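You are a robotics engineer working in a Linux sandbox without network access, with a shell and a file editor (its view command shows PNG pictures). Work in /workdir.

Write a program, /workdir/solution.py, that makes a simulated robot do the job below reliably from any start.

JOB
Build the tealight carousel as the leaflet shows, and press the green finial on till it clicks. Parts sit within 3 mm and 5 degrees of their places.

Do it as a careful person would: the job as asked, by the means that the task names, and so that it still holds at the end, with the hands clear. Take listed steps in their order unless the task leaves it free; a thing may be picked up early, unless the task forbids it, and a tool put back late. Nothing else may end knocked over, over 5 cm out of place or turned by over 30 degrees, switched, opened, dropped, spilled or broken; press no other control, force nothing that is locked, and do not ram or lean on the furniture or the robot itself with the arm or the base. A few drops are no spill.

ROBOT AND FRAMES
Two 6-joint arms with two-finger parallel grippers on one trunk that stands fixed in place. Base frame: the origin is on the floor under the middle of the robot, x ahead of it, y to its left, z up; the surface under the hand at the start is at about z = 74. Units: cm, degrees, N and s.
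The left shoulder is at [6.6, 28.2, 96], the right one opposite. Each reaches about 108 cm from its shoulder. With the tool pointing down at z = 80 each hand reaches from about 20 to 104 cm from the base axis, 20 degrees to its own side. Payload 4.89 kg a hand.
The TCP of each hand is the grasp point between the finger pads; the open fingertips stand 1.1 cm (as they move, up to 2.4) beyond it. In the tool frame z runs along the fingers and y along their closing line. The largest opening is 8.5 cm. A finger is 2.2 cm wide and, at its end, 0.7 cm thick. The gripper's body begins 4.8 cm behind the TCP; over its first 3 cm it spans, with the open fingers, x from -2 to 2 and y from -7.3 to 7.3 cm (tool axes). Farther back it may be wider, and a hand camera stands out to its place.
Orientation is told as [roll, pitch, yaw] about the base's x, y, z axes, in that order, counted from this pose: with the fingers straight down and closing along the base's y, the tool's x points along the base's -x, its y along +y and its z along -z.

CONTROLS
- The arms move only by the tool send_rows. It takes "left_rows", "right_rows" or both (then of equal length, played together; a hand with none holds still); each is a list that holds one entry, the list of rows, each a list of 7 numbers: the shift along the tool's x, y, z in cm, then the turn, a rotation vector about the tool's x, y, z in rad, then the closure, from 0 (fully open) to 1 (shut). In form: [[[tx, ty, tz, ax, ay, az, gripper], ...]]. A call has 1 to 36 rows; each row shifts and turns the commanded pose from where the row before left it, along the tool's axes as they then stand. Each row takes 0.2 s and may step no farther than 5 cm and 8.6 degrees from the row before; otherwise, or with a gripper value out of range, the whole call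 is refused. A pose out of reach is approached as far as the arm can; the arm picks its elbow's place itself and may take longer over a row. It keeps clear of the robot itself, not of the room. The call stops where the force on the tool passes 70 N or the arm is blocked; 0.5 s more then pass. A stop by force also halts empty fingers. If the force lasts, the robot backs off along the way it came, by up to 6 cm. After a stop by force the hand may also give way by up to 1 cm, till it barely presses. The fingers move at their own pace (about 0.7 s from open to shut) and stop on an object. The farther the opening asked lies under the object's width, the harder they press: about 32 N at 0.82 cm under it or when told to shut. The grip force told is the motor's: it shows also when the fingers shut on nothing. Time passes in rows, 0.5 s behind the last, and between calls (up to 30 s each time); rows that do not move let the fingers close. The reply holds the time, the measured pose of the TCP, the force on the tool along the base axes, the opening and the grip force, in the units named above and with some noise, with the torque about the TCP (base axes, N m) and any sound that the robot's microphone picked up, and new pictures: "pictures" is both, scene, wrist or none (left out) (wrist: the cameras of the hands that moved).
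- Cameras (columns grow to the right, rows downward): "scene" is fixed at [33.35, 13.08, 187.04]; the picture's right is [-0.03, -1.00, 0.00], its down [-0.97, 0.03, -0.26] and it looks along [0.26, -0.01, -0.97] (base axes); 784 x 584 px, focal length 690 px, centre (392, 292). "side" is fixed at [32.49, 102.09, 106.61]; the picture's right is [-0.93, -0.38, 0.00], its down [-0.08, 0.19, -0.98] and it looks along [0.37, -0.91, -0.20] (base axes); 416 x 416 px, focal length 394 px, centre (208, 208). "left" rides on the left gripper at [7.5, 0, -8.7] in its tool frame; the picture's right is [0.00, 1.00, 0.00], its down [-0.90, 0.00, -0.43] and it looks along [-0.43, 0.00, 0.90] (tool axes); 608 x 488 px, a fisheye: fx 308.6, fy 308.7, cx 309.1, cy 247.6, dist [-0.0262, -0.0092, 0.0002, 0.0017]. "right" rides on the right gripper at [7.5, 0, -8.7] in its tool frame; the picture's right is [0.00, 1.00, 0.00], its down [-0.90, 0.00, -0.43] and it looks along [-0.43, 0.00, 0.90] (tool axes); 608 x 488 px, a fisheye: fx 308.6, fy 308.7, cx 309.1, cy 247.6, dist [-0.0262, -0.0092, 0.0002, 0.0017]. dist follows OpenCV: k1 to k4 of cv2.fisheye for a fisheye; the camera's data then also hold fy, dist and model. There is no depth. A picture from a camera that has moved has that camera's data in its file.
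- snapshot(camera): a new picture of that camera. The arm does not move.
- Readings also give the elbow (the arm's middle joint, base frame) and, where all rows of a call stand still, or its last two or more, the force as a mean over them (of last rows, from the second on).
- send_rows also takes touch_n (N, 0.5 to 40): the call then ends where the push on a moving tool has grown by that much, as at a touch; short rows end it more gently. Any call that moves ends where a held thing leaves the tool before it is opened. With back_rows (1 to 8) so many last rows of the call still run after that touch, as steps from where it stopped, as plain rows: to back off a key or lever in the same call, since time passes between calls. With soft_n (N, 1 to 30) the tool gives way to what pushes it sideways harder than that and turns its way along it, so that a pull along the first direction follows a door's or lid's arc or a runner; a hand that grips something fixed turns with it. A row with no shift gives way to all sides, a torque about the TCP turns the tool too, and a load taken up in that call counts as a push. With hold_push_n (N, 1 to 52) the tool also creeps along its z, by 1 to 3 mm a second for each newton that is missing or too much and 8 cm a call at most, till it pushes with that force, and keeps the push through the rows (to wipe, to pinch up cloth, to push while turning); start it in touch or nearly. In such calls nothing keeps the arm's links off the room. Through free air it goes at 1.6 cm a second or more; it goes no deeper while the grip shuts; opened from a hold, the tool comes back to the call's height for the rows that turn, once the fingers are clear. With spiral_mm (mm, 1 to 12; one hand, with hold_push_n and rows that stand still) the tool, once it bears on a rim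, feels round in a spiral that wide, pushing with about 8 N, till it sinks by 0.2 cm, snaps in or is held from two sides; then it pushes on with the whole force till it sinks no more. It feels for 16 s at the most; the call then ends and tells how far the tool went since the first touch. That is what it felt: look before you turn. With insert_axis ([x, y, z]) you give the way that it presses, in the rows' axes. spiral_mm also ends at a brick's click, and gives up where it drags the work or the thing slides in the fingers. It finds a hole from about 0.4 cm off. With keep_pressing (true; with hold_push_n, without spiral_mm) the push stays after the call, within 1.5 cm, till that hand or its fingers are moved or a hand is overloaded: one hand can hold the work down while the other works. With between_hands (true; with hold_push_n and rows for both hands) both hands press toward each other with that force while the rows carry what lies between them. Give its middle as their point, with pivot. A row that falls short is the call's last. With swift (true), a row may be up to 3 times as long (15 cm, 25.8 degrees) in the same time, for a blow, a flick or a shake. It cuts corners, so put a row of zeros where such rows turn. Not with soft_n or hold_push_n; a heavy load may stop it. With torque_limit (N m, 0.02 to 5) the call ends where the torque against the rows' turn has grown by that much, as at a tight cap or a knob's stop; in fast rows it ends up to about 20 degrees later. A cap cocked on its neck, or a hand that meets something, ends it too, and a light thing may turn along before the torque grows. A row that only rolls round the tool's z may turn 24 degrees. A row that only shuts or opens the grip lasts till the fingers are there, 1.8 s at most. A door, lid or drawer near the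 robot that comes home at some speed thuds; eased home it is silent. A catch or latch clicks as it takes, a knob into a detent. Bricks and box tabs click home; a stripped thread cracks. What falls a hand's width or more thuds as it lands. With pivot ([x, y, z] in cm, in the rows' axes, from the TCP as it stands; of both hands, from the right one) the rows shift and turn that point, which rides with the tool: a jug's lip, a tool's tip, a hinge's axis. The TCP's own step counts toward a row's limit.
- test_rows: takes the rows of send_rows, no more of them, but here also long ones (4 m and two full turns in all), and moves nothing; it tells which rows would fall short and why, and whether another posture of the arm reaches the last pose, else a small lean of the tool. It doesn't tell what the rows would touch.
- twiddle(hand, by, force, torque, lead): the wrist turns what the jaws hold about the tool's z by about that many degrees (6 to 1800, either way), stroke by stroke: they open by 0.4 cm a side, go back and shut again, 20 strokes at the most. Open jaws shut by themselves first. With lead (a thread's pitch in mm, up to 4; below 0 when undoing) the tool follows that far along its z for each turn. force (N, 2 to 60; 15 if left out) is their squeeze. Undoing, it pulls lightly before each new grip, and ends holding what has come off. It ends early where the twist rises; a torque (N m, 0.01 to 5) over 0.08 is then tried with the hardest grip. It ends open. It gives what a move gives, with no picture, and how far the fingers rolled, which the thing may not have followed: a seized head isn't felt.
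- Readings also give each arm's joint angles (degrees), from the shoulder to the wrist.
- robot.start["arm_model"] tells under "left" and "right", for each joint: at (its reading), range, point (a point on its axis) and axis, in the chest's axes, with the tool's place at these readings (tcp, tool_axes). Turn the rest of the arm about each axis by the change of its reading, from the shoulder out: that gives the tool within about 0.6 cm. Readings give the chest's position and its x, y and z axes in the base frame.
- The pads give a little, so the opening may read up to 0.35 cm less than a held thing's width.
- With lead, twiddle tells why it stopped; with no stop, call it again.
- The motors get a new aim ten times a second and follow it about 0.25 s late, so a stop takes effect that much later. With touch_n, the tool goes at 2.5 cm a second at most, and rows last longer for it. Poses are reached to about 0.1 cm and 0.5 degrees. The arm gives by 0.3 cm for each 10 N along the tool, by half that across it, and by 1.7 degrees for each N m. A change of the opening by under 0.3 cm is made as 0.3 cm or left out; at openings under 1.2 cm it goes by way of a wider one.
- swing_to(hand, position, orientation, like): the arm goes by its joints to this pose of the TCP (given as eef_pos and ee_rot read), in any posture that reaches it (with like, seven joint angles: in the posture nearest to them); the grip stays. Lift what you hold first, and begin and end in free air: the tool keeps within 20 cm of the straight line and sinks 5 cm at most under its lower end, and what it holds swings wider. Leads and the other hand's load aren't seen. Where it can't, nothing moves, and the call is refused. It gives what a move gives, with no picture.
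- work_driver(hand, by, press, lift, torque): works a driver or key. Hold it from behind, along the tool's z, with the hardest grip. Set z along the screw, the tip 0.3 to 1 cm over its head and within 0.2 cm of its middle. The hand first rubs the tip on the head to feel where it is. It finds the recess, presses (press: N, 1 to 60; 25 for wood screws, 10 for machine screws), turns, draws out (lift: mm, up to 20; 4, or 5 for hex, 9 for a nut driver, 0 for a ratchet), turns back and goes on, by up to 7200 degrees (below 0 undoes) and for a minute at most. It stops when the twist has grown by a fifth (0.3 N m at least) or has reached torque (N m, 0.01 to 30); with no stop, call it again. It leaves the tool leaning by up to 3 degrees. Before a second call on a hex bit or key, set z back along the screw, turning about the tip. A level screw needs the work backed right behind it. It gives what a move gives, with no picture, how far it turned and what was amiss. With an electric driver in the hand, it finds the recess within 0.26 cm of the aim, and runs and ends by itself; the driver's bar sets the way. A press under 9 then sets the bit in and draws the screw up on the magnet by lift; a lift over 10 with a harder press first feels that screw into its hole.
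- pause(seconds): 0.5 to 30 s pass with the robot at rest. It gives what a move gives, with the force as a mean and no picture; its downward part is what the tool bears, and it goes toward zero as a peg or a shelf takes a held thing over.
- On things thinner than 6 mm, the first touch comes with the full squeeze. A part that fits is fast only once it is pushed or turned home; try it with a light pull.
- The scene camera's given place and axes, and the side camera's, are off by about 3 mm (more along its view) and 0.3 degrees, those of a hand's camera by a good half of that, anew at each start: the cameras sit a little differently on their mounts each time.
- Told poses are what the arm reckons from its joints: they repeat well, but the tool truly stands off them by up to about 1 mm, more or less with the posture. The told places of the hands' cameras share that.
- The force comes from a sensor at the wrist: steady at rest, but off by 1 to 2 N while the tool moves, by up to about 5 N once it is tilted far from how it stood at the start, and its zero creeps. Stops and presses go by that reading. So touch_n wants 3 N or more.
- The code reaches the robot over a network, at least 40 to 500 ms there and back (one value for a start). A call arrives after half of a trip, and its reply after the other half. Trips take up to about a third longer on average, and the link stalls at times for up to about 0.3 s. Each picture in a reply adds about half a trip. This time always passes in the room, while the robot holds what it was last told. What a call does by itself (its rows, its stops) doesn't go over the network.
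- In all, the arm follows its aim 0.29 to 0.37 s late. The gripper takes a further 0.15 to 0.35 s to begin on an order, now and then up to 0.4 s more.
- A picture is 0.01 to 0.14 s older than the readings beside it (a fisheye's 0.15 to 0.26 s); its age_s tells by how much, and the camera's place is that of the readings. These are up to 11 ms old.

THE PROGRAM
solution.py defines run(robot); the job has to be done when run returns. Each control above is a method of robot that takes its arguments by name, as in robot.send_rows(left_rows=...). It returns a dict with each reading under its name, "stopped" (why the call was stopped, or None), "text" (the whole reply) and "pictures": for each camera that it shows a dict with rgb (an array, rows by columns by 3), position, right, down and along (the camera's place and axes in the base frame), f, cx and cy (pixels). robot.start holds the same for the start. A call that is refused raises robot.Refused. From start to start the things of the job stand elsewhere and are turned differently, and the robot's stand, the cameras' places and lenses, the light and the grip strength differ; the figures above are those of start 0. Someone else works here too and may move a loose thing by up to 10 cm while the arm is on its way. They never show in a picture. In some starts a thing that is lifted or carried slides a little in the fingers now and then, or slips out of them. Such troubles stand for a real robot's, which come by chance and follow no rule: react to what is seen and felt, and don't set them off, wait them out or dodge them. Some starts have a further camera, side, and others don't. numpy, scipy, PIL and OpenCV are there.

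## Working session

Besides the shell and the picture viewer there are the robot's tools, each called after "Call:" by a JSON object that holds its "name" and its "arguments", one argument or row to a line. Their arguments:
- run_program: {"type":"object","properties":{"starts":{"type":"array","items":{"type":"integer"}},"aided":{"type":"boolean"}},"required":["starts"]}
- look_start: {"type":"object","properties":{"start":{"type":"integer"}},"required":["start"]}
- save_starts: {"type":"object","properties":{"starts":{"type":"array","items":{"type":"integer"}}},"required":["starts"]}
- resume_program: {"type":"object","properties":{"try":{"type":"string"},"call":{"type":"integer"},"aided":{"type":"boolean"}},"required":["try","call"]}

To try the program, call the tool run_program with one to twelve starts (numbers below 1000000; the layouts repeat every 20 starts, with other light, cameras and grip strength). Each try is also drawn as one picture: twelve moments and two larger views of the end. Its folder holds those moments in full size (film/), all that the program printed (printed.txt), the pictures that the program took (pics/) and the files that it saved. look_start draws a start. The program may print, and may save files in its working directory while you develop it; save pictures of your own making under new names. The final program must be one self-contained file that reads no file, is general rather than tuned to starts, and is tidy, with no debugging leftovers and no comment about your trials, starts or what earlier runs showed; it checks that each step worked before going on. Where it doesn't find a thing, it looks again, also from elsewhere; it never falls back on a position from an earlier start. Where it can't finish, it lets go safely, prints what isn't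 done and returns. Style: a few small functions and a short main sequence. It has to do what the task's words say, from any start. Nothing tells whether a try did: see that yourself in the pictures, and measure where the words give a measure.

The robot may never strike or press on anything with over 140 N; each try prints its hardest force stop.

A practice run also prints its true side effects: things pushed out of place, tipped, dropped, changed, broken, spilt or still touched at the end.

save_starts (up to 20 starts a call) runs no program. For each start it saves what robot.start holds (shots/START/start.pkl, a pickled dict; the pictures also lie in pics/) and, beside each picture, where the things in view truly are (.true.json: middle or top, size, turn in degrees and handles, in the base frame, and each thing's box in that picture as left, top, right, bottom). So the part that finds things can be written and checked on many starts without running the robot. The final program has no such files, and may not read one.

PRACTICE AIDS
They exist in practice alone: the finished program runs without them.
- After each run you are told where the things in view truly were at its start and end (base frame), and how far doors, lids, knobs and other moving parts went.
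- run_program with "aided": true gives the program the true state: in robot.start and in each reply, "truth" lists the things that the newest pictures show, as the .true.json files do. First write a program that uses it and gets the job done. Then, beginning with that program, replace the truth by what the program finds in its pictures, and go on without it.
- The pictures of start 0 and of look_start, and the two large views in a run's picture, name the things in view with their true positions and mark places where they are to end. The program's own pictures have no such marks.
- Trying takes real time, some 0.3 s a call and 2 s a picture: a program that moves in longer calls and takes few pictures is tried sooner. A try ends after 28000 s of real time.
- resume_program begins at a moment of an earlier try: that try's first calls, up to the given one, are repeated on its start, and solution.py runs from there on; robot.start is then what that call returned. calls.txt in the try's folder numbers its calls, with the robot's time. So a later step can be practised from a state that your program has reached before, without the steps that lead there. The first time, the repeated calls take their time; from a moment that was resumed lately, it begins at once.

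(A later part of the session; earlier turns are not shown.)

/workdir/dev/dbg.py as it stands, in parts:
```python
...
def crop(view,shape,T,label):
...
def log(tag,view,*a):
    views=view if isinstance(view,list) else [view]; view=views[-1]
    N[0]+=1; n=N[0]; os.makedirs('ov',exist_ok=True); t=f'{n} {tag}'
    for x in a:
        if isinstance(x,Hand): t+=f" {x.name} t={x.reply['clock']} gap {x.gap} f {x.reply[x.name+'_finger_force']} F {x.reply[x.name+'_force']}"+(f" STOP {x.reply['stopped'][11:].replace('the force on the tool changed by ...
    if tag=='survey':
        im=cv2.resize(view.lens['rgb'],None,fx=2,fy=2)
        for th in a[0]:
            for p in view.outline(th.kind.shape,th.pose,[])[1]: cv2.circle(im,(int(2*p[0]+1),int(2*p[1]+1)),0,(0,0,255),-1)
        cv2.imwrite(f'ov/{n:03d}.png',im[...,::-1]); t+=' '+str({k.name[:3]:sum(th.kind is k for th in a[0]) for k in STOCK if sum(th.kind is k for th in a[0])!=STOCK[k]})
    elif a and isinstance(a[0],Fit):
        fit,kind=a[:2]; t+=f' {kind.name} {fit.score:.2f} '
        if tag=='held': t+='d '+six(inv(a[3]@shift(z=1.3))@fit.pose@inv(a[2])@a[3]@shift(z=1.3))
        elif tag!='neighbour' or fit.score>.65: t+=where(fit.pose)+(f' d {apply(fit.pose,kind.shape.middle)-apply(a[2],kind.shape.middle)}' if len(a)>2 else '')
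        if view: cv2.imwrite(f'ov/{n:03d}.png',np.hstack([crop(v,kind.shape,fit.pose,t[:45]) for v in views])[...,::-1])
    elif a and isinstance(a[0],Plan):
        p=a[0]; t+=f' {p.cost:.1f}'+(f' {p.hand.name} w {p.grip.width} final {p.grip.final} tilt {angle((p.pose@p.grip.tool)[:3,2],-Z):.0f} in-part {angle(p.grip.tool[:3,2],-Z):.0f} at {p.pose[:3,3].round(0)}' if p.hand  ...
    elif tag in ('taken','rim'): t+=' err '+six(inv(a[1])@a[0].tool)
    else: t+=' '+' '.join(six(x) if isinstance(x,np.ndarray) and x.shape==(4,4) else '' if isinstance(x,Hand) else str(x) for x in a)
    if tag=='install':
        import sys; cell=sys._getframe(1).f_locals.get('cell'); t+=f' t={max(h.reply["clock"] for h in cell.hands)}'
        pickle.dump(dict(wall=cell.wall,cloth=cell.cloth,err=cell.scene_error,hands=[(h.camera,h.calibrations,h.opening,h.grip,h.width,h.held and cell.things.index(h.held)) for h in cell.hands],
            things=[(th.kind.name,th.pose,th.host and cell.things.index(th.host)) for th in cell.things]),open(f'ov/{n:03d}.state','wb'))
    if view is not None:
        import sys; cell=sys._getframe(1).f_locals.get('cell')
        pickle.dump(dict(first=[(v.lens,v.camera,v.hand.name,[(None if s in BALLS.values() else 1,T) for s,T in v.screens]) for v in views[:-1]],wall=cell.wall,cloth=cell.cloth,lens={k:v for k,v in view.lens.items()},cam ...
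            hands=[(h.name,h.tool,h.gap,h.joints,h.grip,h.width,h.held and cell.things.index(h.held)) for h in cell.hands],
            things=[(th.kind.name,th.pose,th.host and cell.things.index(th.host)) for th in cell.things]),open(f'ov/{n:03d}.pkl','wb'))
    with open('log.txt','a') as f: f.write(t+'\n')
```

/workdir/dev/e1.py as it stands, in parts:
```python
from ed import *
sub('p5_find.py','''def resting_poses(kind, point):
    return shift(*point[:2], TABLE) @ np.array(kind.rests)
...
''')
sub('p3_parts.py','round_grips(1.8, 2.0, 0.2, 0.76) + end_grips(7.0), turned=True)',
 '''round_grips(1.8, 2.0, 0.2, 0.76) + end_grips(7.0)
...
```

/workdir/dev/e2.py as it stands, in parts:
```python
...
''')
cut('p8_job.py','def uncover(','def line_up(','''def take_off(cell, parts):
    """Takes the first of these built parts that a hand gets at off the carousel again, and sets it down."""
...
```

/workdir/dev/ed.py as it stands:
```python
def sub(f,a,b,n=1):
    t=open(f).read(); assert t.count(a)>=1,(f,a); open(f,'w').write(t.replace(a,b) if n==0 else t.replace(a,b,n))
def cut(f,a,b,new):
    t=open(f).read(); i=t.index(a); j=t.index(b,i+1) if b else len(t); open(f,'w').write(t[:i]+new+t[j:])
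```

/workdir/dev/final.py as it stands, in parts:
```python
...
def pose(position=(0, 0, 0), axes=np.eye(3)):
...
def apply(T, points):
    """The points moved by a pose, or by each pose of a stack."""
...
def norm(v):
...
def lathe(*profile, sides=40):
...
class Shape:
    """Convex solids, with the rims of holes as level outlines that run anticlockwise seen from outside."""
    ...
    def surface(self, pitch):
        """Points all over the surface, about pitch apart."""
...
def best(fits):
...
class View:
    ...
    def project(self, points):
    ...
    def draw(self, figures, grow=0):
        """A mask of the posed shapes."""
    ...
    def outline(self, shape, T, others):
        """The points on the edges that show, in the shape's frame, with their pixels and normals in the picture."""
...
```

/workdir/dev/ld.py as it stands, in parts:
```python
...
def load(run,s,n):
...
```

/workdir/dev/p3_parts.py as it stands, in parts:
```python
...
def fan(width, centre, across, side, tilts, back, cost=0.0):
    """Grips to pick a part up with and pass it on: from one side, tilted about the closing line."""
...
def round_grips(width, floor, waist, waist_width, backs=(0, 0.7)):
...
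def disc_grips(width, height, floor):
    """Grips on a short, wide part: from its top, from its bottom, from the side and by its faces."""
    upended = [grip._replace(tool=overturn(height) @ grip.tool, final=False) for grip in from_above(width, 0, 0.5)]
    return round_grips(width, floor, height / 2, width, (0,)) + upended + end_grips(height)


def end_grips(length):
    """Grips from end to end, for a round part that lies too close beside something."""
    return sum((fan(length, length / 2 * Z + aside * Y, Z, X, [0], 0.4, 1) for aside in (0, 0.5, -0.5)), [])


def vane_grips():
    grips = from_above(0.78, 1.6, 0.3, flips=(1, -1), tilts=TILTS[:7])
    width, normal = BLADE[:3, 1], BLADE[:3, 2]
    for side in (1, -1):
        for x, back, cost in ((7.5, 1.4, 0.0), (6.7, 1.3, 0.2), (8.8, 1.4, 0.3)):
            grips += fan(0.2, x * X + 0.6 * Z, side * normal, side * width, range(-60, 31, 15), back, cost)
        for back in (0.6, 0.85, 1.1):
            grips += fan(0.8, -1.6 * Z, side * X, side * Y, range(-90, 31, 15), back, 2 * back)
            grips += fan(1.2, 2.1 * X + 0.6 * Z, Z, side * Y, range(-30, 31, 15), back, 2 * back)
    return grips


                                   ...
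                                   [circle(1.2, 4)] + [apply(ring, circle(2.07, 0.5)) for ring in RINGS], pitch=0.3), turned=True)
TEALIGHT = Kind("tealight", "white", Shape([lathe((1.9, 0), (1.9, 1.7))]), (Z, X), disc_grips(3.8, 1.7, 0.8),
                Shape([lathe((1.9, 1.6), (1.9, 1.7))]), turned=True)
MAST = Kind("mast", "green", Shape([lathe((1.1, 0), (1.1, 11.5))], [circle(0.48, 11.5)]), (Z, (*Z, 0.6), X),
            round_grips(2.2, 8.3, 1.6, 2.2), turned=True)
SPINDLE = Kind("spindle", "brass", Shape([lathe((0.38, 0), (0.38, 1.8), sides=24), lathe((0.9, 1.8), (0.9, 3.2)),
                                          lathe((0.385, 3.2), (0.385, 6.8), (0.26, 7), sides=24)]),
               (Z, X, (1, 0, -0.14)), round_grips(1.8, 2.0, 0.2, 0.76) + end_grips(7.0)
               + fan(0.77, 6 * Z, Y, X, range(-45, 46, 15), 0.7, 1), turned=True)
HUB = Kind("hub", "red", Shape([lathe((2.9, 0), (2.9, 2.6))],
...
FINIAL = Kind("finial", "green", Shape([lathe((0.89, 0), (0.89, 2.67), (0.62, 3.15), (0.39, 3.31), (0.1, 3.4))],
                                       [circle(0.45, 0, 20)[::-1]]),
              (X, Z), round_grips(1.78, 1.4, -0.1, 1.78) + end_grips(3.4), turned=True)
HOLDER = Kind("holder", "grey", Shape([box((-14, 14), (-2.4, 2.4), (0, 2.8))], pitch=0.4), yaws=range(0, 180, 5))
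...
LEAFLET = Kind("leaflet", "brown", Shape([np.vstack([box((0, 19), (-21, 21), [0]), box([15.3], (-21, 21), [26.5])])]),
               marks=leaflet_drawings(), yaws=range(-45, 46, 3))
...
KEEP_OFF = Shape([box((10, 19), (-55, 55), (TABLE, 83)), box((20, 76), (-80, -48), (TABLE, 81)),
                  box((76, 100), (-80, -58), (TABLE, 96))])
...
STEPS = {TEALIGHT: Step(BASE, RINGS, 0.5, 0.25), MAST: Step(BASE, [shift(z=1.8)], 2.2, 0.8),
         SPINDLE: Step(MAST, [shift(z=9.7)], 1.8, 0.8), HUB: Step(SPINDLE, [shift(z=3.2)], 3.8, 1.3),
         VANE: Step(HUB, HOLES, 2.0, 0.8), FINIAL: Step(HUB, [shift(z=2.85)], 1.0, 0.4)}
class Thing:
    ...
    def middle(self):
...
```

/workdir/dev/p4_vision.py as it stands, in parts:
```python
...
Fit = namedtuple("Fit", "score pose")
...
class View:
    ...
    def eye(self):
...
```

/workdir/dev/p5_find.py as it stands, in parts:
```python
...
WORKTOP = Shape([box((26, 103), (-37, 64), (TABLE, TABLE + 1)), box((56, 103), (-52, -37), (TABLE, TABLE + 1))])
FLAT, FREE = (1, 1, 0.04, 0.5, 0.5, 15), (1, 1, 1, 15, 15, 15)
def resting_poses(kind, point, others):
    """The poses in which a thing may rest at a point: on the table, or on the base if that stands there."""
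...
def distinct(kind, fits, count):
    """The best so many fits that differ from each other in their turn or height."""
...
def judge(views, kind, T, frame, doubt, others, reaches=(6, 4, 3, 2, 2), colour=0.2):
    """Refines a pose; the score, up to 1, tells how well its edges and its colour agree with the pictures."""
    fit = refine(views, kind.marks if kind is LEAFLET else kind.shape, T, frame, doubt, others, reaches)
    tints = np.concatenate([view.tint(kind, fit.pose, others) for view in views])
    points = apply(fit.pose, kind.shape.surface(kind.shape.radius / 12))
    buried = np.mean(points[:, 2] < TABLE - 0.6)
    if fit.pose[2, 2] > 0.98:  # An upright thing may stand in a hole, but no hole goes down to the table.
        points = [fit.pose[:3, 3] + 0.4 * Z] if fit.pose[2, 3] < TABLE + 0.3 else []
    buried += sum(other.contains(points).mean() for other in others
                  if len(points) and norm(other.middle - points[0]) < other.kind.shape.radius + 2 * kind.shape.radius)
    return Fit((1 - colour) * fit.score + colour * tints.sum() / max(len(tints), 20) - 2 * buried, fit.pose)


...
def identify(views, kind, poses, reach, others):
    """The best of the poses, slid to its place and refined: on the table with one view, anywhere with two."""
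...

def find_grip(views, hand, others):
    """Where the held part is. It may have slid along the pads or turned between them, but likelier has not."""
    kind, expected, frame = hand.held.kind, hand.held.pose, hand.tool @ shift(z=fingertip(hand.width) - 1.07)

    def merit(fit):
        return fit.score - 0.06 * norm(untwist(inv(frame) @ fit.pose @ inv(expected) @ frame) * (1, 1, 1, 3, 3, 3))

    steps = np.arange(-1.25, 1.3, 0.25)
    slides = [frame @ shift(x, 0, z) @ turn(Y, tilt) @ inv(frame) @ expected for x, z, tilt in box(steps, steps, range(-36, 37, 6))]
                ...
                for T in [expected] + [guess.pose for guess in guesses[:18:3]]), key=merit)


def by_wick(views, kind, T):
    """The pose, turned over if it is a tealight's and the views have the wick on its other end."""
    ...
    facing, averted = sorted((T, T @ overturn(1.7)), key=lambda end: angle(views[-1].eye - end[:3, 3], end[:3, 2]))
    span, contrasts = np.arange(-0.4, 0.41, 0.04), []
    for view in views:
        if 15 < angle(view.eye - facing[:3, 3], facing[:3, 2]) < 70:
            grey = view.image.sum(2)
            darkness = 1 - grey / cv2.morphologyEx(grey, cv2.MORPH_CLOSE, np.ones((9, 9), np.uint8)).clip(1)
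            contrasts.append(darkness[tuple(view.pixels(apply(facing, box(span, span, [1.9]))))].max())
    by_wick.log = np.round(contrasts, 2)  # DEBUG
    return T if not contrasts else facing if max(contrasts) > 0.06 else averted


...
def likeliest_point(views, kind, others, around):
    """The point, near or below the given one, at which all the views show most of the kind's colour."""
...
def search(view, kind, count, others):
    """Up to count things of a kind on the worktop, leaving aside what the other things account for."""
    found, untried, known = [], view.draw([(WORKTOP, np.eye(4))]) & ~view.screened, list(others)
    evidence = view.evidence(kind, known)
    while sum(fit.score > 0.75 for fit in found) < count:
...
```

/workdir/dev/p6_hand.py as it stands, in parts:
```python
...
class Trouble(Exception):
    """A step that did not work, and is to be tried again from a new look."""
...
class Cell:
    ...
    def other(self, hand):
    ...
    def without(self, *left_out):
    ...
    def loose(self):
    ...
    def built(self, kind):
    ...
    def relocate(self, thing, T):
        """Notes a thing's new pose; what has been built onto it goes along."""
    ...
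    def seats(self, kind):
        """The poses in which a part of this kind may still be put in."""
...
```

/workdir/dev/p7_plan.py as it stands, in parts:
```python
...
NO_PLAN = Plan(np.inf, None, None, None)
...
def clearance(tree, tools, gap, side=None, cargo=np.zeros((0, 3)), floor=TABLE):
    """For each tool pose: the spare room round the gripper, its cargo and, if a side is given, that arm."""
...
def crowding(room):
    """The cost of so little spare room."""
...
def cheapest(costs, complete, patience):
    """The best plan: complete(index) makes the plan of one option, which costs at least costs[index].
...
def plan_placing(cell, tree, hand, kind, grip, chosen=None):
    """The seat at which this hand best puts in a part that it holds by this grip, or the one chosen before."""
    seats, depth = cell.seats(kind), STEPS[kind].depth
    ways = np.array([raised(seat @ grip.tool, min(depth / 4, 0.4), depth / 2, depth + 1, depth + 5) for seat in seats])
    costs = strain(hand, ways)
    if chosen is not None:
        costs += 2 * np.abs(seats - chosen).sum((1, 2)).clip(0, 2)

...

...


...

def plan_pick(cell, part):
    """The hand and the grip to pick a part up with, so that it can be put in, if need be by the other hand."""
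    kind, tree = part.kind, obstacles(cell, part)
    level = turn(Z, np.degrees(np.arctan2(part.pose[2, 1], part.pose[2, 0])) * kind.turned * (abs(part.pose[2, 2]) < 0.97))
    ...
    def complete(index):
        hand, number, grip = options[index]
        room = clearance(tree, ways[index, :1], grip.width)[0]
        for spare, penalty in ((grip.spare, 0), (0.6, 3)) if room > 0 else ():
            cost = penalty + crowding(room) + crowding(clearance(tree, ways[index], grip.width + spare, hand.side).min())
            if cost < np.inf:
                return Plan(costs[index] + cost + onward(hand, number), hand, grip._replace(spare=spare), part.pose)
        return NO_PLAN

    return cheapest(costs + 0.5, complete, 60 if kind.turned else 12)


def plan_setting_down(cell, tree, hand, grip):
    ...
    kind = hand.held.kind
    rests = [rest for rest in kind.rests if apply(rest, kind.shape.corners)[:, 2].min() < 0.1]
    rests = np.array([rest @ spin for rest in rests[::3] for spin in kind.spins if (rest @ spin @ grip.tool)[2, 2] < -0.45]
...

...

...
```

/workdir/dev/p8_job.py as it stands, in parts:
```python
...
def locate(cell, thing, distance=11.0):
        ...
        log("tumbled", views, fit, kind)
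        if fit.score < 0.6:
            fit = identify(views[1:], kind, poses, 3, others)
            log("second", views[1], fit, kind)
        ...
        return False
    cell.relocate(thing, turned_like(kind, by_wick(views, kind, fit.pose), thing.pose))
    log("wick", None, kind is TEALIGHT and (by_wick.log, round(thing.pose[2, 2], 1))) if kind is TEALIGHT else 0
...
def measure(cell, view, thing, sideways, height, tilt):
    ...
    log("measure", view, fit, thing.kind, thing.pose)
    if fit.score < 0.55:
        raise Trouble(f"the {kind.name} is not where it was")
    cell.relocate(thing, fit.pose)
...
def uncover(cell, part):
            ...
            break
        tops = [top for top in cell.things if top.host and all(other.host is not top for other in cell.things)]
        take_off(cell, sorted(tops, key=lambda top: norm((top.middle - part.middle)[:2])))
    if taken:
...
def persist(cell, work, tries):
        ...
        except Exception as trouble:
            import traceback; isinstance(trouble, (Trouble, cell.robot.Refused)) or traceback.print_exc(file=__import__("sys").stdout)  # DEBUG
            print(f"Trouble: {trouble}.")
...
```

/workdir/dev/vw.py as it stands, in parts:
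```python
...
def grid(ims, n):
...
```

View /workdir/v/ov.png

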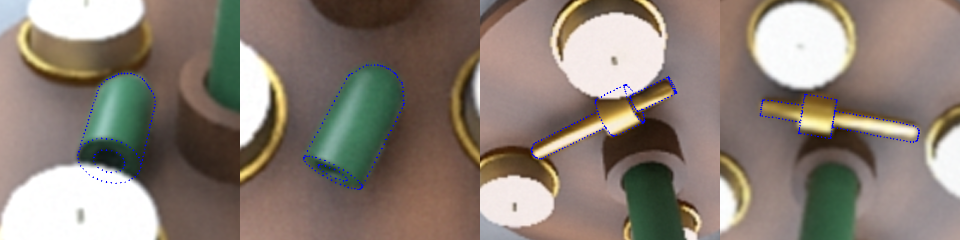

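```bash
cd /workdir/dev; cat > e3.py <<'E'
from ed import *
sub('p5_find.py','def find_grip(','''def find_by_edges(views, kind, point, others):
    """The resting pose near a point that the edges bear out best, for a thing whose colour does not show."""
    span, fits = np.arange(-1.6, 1.7, 0.16), []
    slides = box(span, span, [0])
    for T in resting_poses(kind, point, others):
        strength = np.zeros(len(slides))
        for view in views:
            points, _, normals = view.outline(kind.shape, T, others)
            if len(points):
                pixels = view.project(apply(T, points) + slides[:, None])
                inner, outer = (cv2.remap(view.image, np.float32(pixels + normals * way), None, cv2.INTER_LINEAR) for way in (1.5, -1.5))
                strength += np.minimum(norm(inner - outer), 20).mean(1)
        fits.append(Fit(strength.max(), pose(slides[strength.argmax()]) @ T))
    return best(judge(views, kind, T, pose(apply(T, kind.shape.middle)), FLAT, others, (3, 2, 2)) for _, T in distinct(kind, fits, 4))


def find_grip(''')
sub('p5_find.py','''    points = apply(fit.pose, kind.shape.surface(kind.shape.radius / 12))
''','''    colour *= kind is not TEALIGHT or fit.pose[2, 2] > 0.8  # Wax looks white only in the light from above.
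    points = apply(fit.pose, kind.shape.surface(kind.shape.radius / 12))
''')
sub('p3_parts.py','Shape([lathe((1.9, 0), (1.9, 1.7))]), (Z, X),','Shape([lathe((1.9, 0), (1.9, 1.7))]), (Z, X, (*-Z, 0.45)),')
E
python e3.py; cat > t23.py <<'E'
from ld import *
from dbg import crop, where
from vw import grid
import time
ims=[]
for run,s,n in ((16,13,60),(16,13,70),(16,13,73),(16,16,65),(16,16,70),(16,16,73),(16,16,76),(16,16,79),(16,16,82),(16,16,85),(14,16,200),(14,16,296),(14,16,300),(14,16,304),(16,19,98),(16,19,103),(16,19,108),(16,19,111)):
    cell,v,h=load(run,s,n); views=cell.first+[v]; kind=SPINDLE if s==19 else TEALIGHT
    c=v.eye+v.camera[:3,2]*20
    part=min((t for t in cell.loose() if t.kind is kind),key=lambda t:norm(t.middle-c)); others=[t for t in cell.without(part) if t.kind is not LEAFLET]
    p=likeliest_point(views,kind,others,part.middle); t=time.time(); f=find_by_edges(views,kind,p,others); t=time.time()-t; T=by_wick(views,kind,f.pose)
    print(s,n,part.middle.round(1),p.round(1),f'{f.score:.2f}',apply(T,kind.shape.middle).round(1),T[:3,2].round(1),by_wick.log if kind is TEALIGHT else '',f'{t:.1f}s')
    ims+=[crop(x,kind.shape,f.pose,f'{s} {n}')[...,::-1] for x in views]
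cv2.imwrite('/workdir/v/ov.png',cv2.resize(grid(ims,8),None,fx=.4,fy=.4,interpolation=cv2.INTER_AREA))
E
OMP_NUM_THREADS=1 python t23.py
```

```text
13 60 [47.  28.1 75. ] [47.7 28.2 76.7] 0.67 [47.  28.6 75.9] [ 0.  1. -0.] [0.09] 0.8s
13 70 [ 55.  -50.3  75.9] [ 55.4 -57.1  74.6] 0.12 [ 54.2 -55.3  75.9] [-0.2  1.  -0. ] [0.01 0.04] 0.8s
13 73 [47.3  8.2 74.9] [55.2  0.2 78.8] 0.19 [57.7  1.9 75.9] [1.  0.3 0. ] [0.02] 0.8s
16 65 [56.7 -1.1 75.9] [57.4 -1.6 76.7] 0.58 [56.9 -1.  75.9] [ 0. -1.  0.] [0.03 0.03] 0.7s
16 70 [56.7 -1.1 75.9] [63.7 -7.9 74.6] 0.29 [61.6 -9.7 75.9] [ 0.5  0.8 -0. ] [0.05] 0.8s
16 73 [ 80.8 -17.   75.9] [ 79.7 -18.1  74.6] 0.12 [ 78.2 -15.6  75.9] [ 0.1 -1.  -0. ] [0.03] 0.8s
16 76 [56.9 -1.  75.9] [57.3 -1.5 77. ] 0.59 [56.8 -0.9 75.9] [-0.  1. -0.] [0.05 0.07] 0.7s
16 79 [56.4 -0.3 75.9] [57.7 -1.1 77.3] 0.68 [56.8 -0.9 75.9] [ 0. -1.  0.] [0.03] 0.7s
16 82 [59.   1.7 75.9] [57.6 -1.2 77. ] 0.66 [56.8 -0.9 75.9] [ 0.1 -1.   0. ] [0.04] 0.7s
16 85 [60.8 -5.2 75.9] [57.3 -1.2 77.3] 0.64 [56.8 -0.9 75.9] [ 0. -1.  0.] [0.03] 0.7s
16 200 [56.6 20.  74.7] [57.6 19.8 75.2] 0.52 [56.5 20.  75.3] [-0.  0. -1.] [0.01] 0.7s
16 296 [52.5 20.  75.5] [53.5 19.8 74.6] 0.70 [52.6 20.  75.3] [-0. -0. -1.] [0.04 0.02] 0.8s
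16 300 [52.7 20.1 74.8] [53.4 19.  74.6] 0.62 [52.6 20.  75.4] [-0. -0. -1.] [0.01 0.02] 0.8s
16 304 [52.7 20.1 74.8] [54.  20.2 74.9] 0.68 [52.6 20.  75.4] [-0.  0. -1.] [0.01] 0.8s
19 98 [58.9  7.4 75. ] [60.8  5.7 77.3] 0.66 [61.7  5.3 76.7] [ 0.9 -0.5  0. ]  1.6s
19 103 [60.8  5.8 79.3] [60.9  5.9 77.6] 0.65 [61.7  5.3 76.7] [ 0.9 -0.5  0. ]  1.7s
19 108 [60.8  5.8 79.3] [60.6  5.9 77.9] 0.67 [61.6  5.3 76.7] [ 0.9 -0.5 -0. ]  1.7s
19 111 [61.5  5.4 76.6] [60.7  5.8 77. ] 0.70 [61.6  5.3 76.7] [ 0.9 -0.5 -0. ]  1.6s
```

View /workdir/v/ov.png

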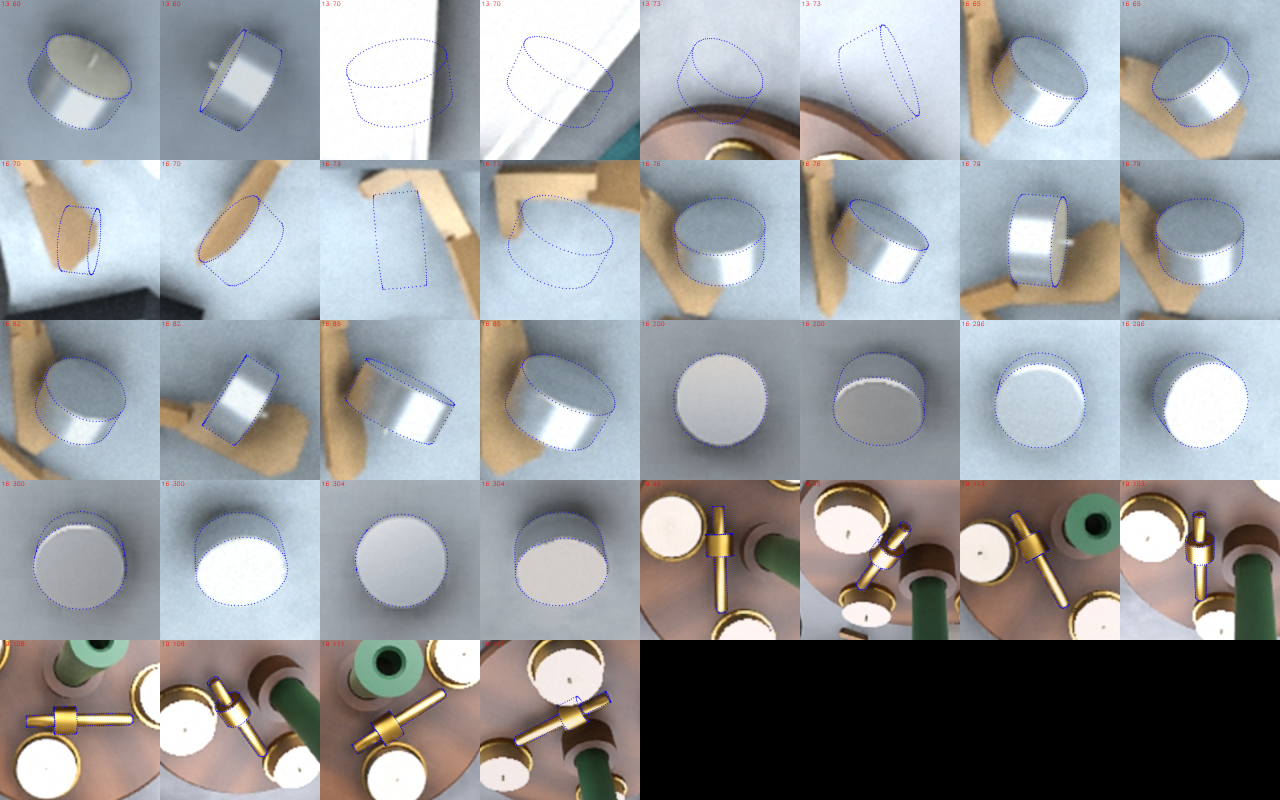

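```bash
cd /workdir/dev; cat > e4.py <<'E'
from ed import *
sub('p5_find.py','''            grey = view.image.sum(2)
            darkness = 1 - grey / cv2.morphologyEx(grey, cv2.MORPH_CLOSE, np.ones((9, 9), np.uint8)).clip(1)
            contrasts.append(darkness[tuple(view.pixels(apply(facing, box(span, span, [1.9]))))].max())
''','''            grey = view.image.mean(2).astype(np.uint8)
            contrast = np.abs(1 - grey / cv2.medianBlur(grey, 9).clip(1))
            contrasts.append(contrast[tuple(view.pixels(apply(facing, box(span, span, [1.8, 2.1]))))].max())
''')
sub('p5_find.py','span, contrasts = np.arange(-0.4, 0.41, 0.04), []','span, contrasts = np.arange(-0.24, 0.25, 0.04), []')
cut('p8_job.py','''        if fit.score < 0.6:
            fit = identify(views[1:]''','    cell.relocate(thing, turned_like','''        if fit.score < 0.65:
            fit = best([Fit(fit.score - 0.1, fit.pose), find_by_edges(views, kind, point, others)])
            log("edges", views, fit, kind)
    if fit.score < (0.5 if kind in STEPS else 0.6):
        return False
''')
sub('p8_job.py','    if fit.score < 0.55:\n        raise Trouble(f"the {kind.name} is not where','    if fit.score < 0.5:\n        raise Trouble(f"the {kind.name} is not where')
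sub('p7_plan.py','[:, 2].min() < 0.1]','[:, 2].min() < 0.5]')
sub('p5_find.py','''view.draw([(WORKTOP, np.eye(4))]) & ~view.screened, list(others)''','''view.draw([(WORKTOP, np.eye(4))]) & ~view.screened, list(others)
    untried &= ~view.draw([(KEEP_OFF, np.eye(4))])''')
sub('p7_plan.py','''    seats, depth = cell.seats(kind), STEPS[kind].depth
''','''    seats, depth = cell.seats(kind), STEPS[kind].depth
    if not len(seats):
        return NO_PLAN
''')
sub('p7_plan.py','''def plan_pick(cell, part):
    """The hand and the grip to pick a part up with, so that it can be put in, if need be by the other hand."""
''','''def plan_pick(cell, part, daring=0.0):
    """The hand and the grip to pick a part up with, so that it can be put in, if need be by the other hand.

    Where no grip leaves the usual room round the gripper, it makes do with less, by daring.
    """
''')
sub('p7_plan.py','room = clearance(tree, ways[index, :1], grip.width)[0]\n','room = clearance(tree, ways[index, :1], grip.width)[0] + daring\n')
sub('p7_plan.py','''            cost = penalty + crowding(room) + crowding(clearance(tree, ways[index], grip.width + spare, hand.side).min())
''','''            cost = penalty + crowding(room)
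            cost += crowding(clearance(tree, ways[index], grip.width + spare, hand.side).min() + daring)
''')
sub('p7_plan.py','''    return cheapest(costs + 0.5, complete, 60 if kind.turned else 12)
''','''    plan = cheapest(costs + 0.5, complete, 60 if kind.turned else 12)
    return plan if plan.hand or daring else plan_pick(cell, part, 0.2)
''')
sub('p3_parts.py','''round_grips(1.8, 2.0, 0.2, 0.76) + end_grips(7.0)
               + fan(0.77, 6 * Z, Y, X, range(-45, 46, 15), 0.7, 1), turned=True)''','''round_grips(1.8, 2.0, 0.2, 0.76) + spare_grips(0.77, 7.0, (5, 6.3)), turned=True)''')
sub('p3_parts.py','round_grips(1.78, 1.4, -0.1, 1.78) + end_grips(3.4)','round_grips(1.78, 1.4, -0.1, 1.78) + spare_grips(1.78, 3.4, (1.3, 2.2))')
sub('p3_parts.py','upended + end_grips(height)','upended + spare_grips(width, height, ())')
cut('p3_parts.py','def end_grips(','def vane_grips','''def spare_grips(width, length, heights):
    """Grips for a round part that lies close beside something: from end to end, and across it at these heights."""
    ends = [fan(length, length / 2 * Z + aside * Y, Z, X, [0], 0.4, 1) for aside in (0, 0.5, -0.5)]
    return sum(ends + [fan(width, height * Z, Y, X, range(-45, 46, 15), 0.4, 1.5) for height in heights], [])


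''')
sub('p8_job.py','''        tops = [top for top in cell.things if top.host and all(other.host is not top for other in cell.things)]
''','''        tops = cell.built(TEALIGHT) + cell.built(MAST) * (not cell.built(SPINDLE))
''')
E
python e4.py; cat > t24.py <<'E'
from ld import *
from dbg import crop, where
import time
for run,s,n in ((16,13,60),(16,16,65),(16,16,76),(16,16,79),(16,16,82),(16,16,85),(14,16,200),(14,16,296),(14,16,300),(14,16,304)):
    cell,v,h=load(run,s,n); views=cell.first+[v]; kind=TEALIGHT; c=v.eye+v.camera[:3,2]*20
    part=min((t for t in cell.loose() if t.kind is kind),key=lambda t:norm(t.middle-c)); others=[t for t in cell.without(part) if t.kind is not LEAFLET]
    f=find_by_edges(views,kind,likeliest_point(views,kind,others,part.middle),others); T=by_wick(views,kind,f.pose); print(n,T[:3,2].round(0),by_wick.log,end='; ')
print()
lo=[];he=[];sc=[]
for run,s in ((16,2),(16,14),(16,17),(16,19),(13,6),(13,11),(13,15),(13,18),(14,16)):
    out=[]
    for l in open(f'/workdir/runs/{run:03d}_start{s}/log.txt'):
        w=l.split()
        if w[1:3]==['held','tealight']:
            cell,v,h=load(run,s,int(w[0])); hh=next(x for x in cell.hands if x.held); by_wick(cell.first+[v],TEALIGHT,hh.held.pose); out.append(max(by_wick.log))
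        if w[1:3]==['locate','tealight'] and run==16 and float(w[3])>.7:
            cell,v,h=load(run,s,int(w[0])); c=np.array([float(w[4][1:]),float(w[5]),75]); part=min((t for t in cell.loose() if t.kind is kind),key=lambda t:norm(t.middle-c)); others=[t for t in cell.without(part) if t.kind is not LEAFLET]
            ps=resting_poses(kind,part.middle,others); f=identify([v],kind,[p for p in ps if p[2,2]>.9],3,others); g=identify([v],kind,[p for p in ps if p[2,2]<-.9],3,others); e=identify([v],kind,[p for p in ps if abs(p[2,2])<.9],3,others); by_wick([v],kind,f.pose)
            lo+=list(by_wick.log); sc.append((f.score,g.score,e.score))
    print(s,np.array(out[:12]),end=' ')
print('\nlocate',np.array(lo),np.array(sc).T,sep='\n')
for run,s,n,kind in ((16,14,279,FINIAL),(16,17,240,FINIAL),(16,19,111,SPINDLE),(14,14,80,SPINDLE),(16,13,60,TEALIGHT),(16,16,79,TEALIGHT),(14,16,296,TEALIGHT)):
    cell,v,h=load(run,s,n); c=v.eye+v.camera[:3,2]*20; part=min((t for t in cell.loose() if t.kind is kind),key=lambda t:norm(t.middle-c)); others=[t for t in cell.without(part) if t.kind is not LEAFLET]; views=cell.first+[v]
    part.pose=identify(views,kind,resting_poses(kind,part.middle,others),3,others).pose if kind is FINIAL else by_wick(views,kind,find_by_edges(views,kind,likeliest_point(views,kind,others,part.middle),others).pose)
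    t=time.time(); p=plan_pick(cell,part); print(s,kind.name,round(p.cost,1),p.grip and p.grip[1:],f'{time.time()-t:.0f}s')
E
OMP_NUM_THREADS=1 python t24.py
```

```text
60 [ 0.  1. -0.] [0.18]; 65 [ 0. -1.  0.] [0.04 0.04]; 76 [ 0. -1.  0.] [0.03 0.05]; 79 [ 0. -1.  0.] [0.02]; 82 [ 0. -1.  0.] [0.03]; 85 [ 0. -1.  0.] [0.03]; 200 [-0.  0. -1.] [0.01]; 296 [-0. -0. -1.] [0.03 0.02]; 300 [-0. -0. -1.] [0.01 0.01]; 304 [-0.  0. -1.] [0.01]; 
2 [0.32 0.33 1.46 0.36] 14 [0.42 0.53 0.51 0.45] 17 [0.57 0.44 0.51 0.51] 19 [0.4  0.35 0.46 0.53] 6 [0.34 0.66 0.35 0.51] 11 [0.37 0.65 0.51 0.27] 15 [0.33 0.3  0.26 0.5 ] 18 [0.46 0.26 0.92 0.31] 16 [0.45 0.4  0.45 0.07 0.06 0.43 0.73 0.02 0.24 0.57 0.23 0.62] 
locate
[0.4  0.23 0.13 0.27 0.27 0.2  0.29 0.24 0.33 0.35 0.34 0.4  0.3  0.29 0.29 0.38 0.27]
[[0.92 0.91 0.9  0.91 0.94 0.91 0.9  0.91 0.92 0.9  0.9  0.93 0.92 0.89 0.91 0.92 0.9 ]
 [0.32 0.32 0.38 0.37 0.31 0.3  0.3  0.32 0.31 0.36 0.32 0.31 0.27 0.31 0.31 0.31 0.32]
 [0.37 0.35 0.35 0.36 0.38 0.32 0.31 0.32 0.32 0.39 0.36 0.32 0.39 0.33 0.34 0.36 0.36]]
14 finial inf None 3s
17 finial 10.2 (1.78, 0, False, 1.4) 2s
19 spindle 7.9 (0.76, 0, False, 1.4) 2s
14 spindle 7.8 (0.76, 0, False, 1.4) 3s
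13 tealight 4.8 (3.8, 0, False, 1.4) 2s
16 tealight 5.8 (3.8, 1.7530612244897963, True, 1.4) 4s
16 tealight 7.0 (3.8, 0.08163265306122448, False, 1.4) 1s
```

```bash
cd /workdir/dev; python - <<'E'
from ed import *
sub('p5_find.py','max(contrasts) > 0.06','max(contrasts) > 0.085')
sub('dbg.py','th.host and cell.things.index(th.host)','cell.things.index(th.host) if th.host in cell.things else None',0)
sub('p8_job.py','traceback.print_exc(file=__import__("sys").stdout)','print(traceback.format_exc()[-300:])')
E
cat > drops.txt <<'E'
DROPS={13:[('tealight',0,'tilt',(80,4.8)),('hub',0,'at',(-5,0,17,0))],
 17:[('vane',2,'at',(-2,1,24,0)),('finial',0,'at',(-4,-2,24,0))],
 19:[('tealight',1,'tilt',(125,9)),('spindle',0,'at',(-4,-1,17,5)),('hub',0,'tilt',(130,10))],
 14:[('spindle',0,'at',(-3,1,17,10)),('hub',0,'at',(-5,0,24,0)),('finial',0,'at',(4,3,24,0))],
 2:[('tealight',2,'at',(2,-9,7,20)),('vane',4,'at',(0,5,24,0))],
 16:[('tealight',3,'at',(-4,3,8,10)),('vane',3,'at',(5,0,25,0))]}
E
python -c "import drop"
```

```text
(no output)
```

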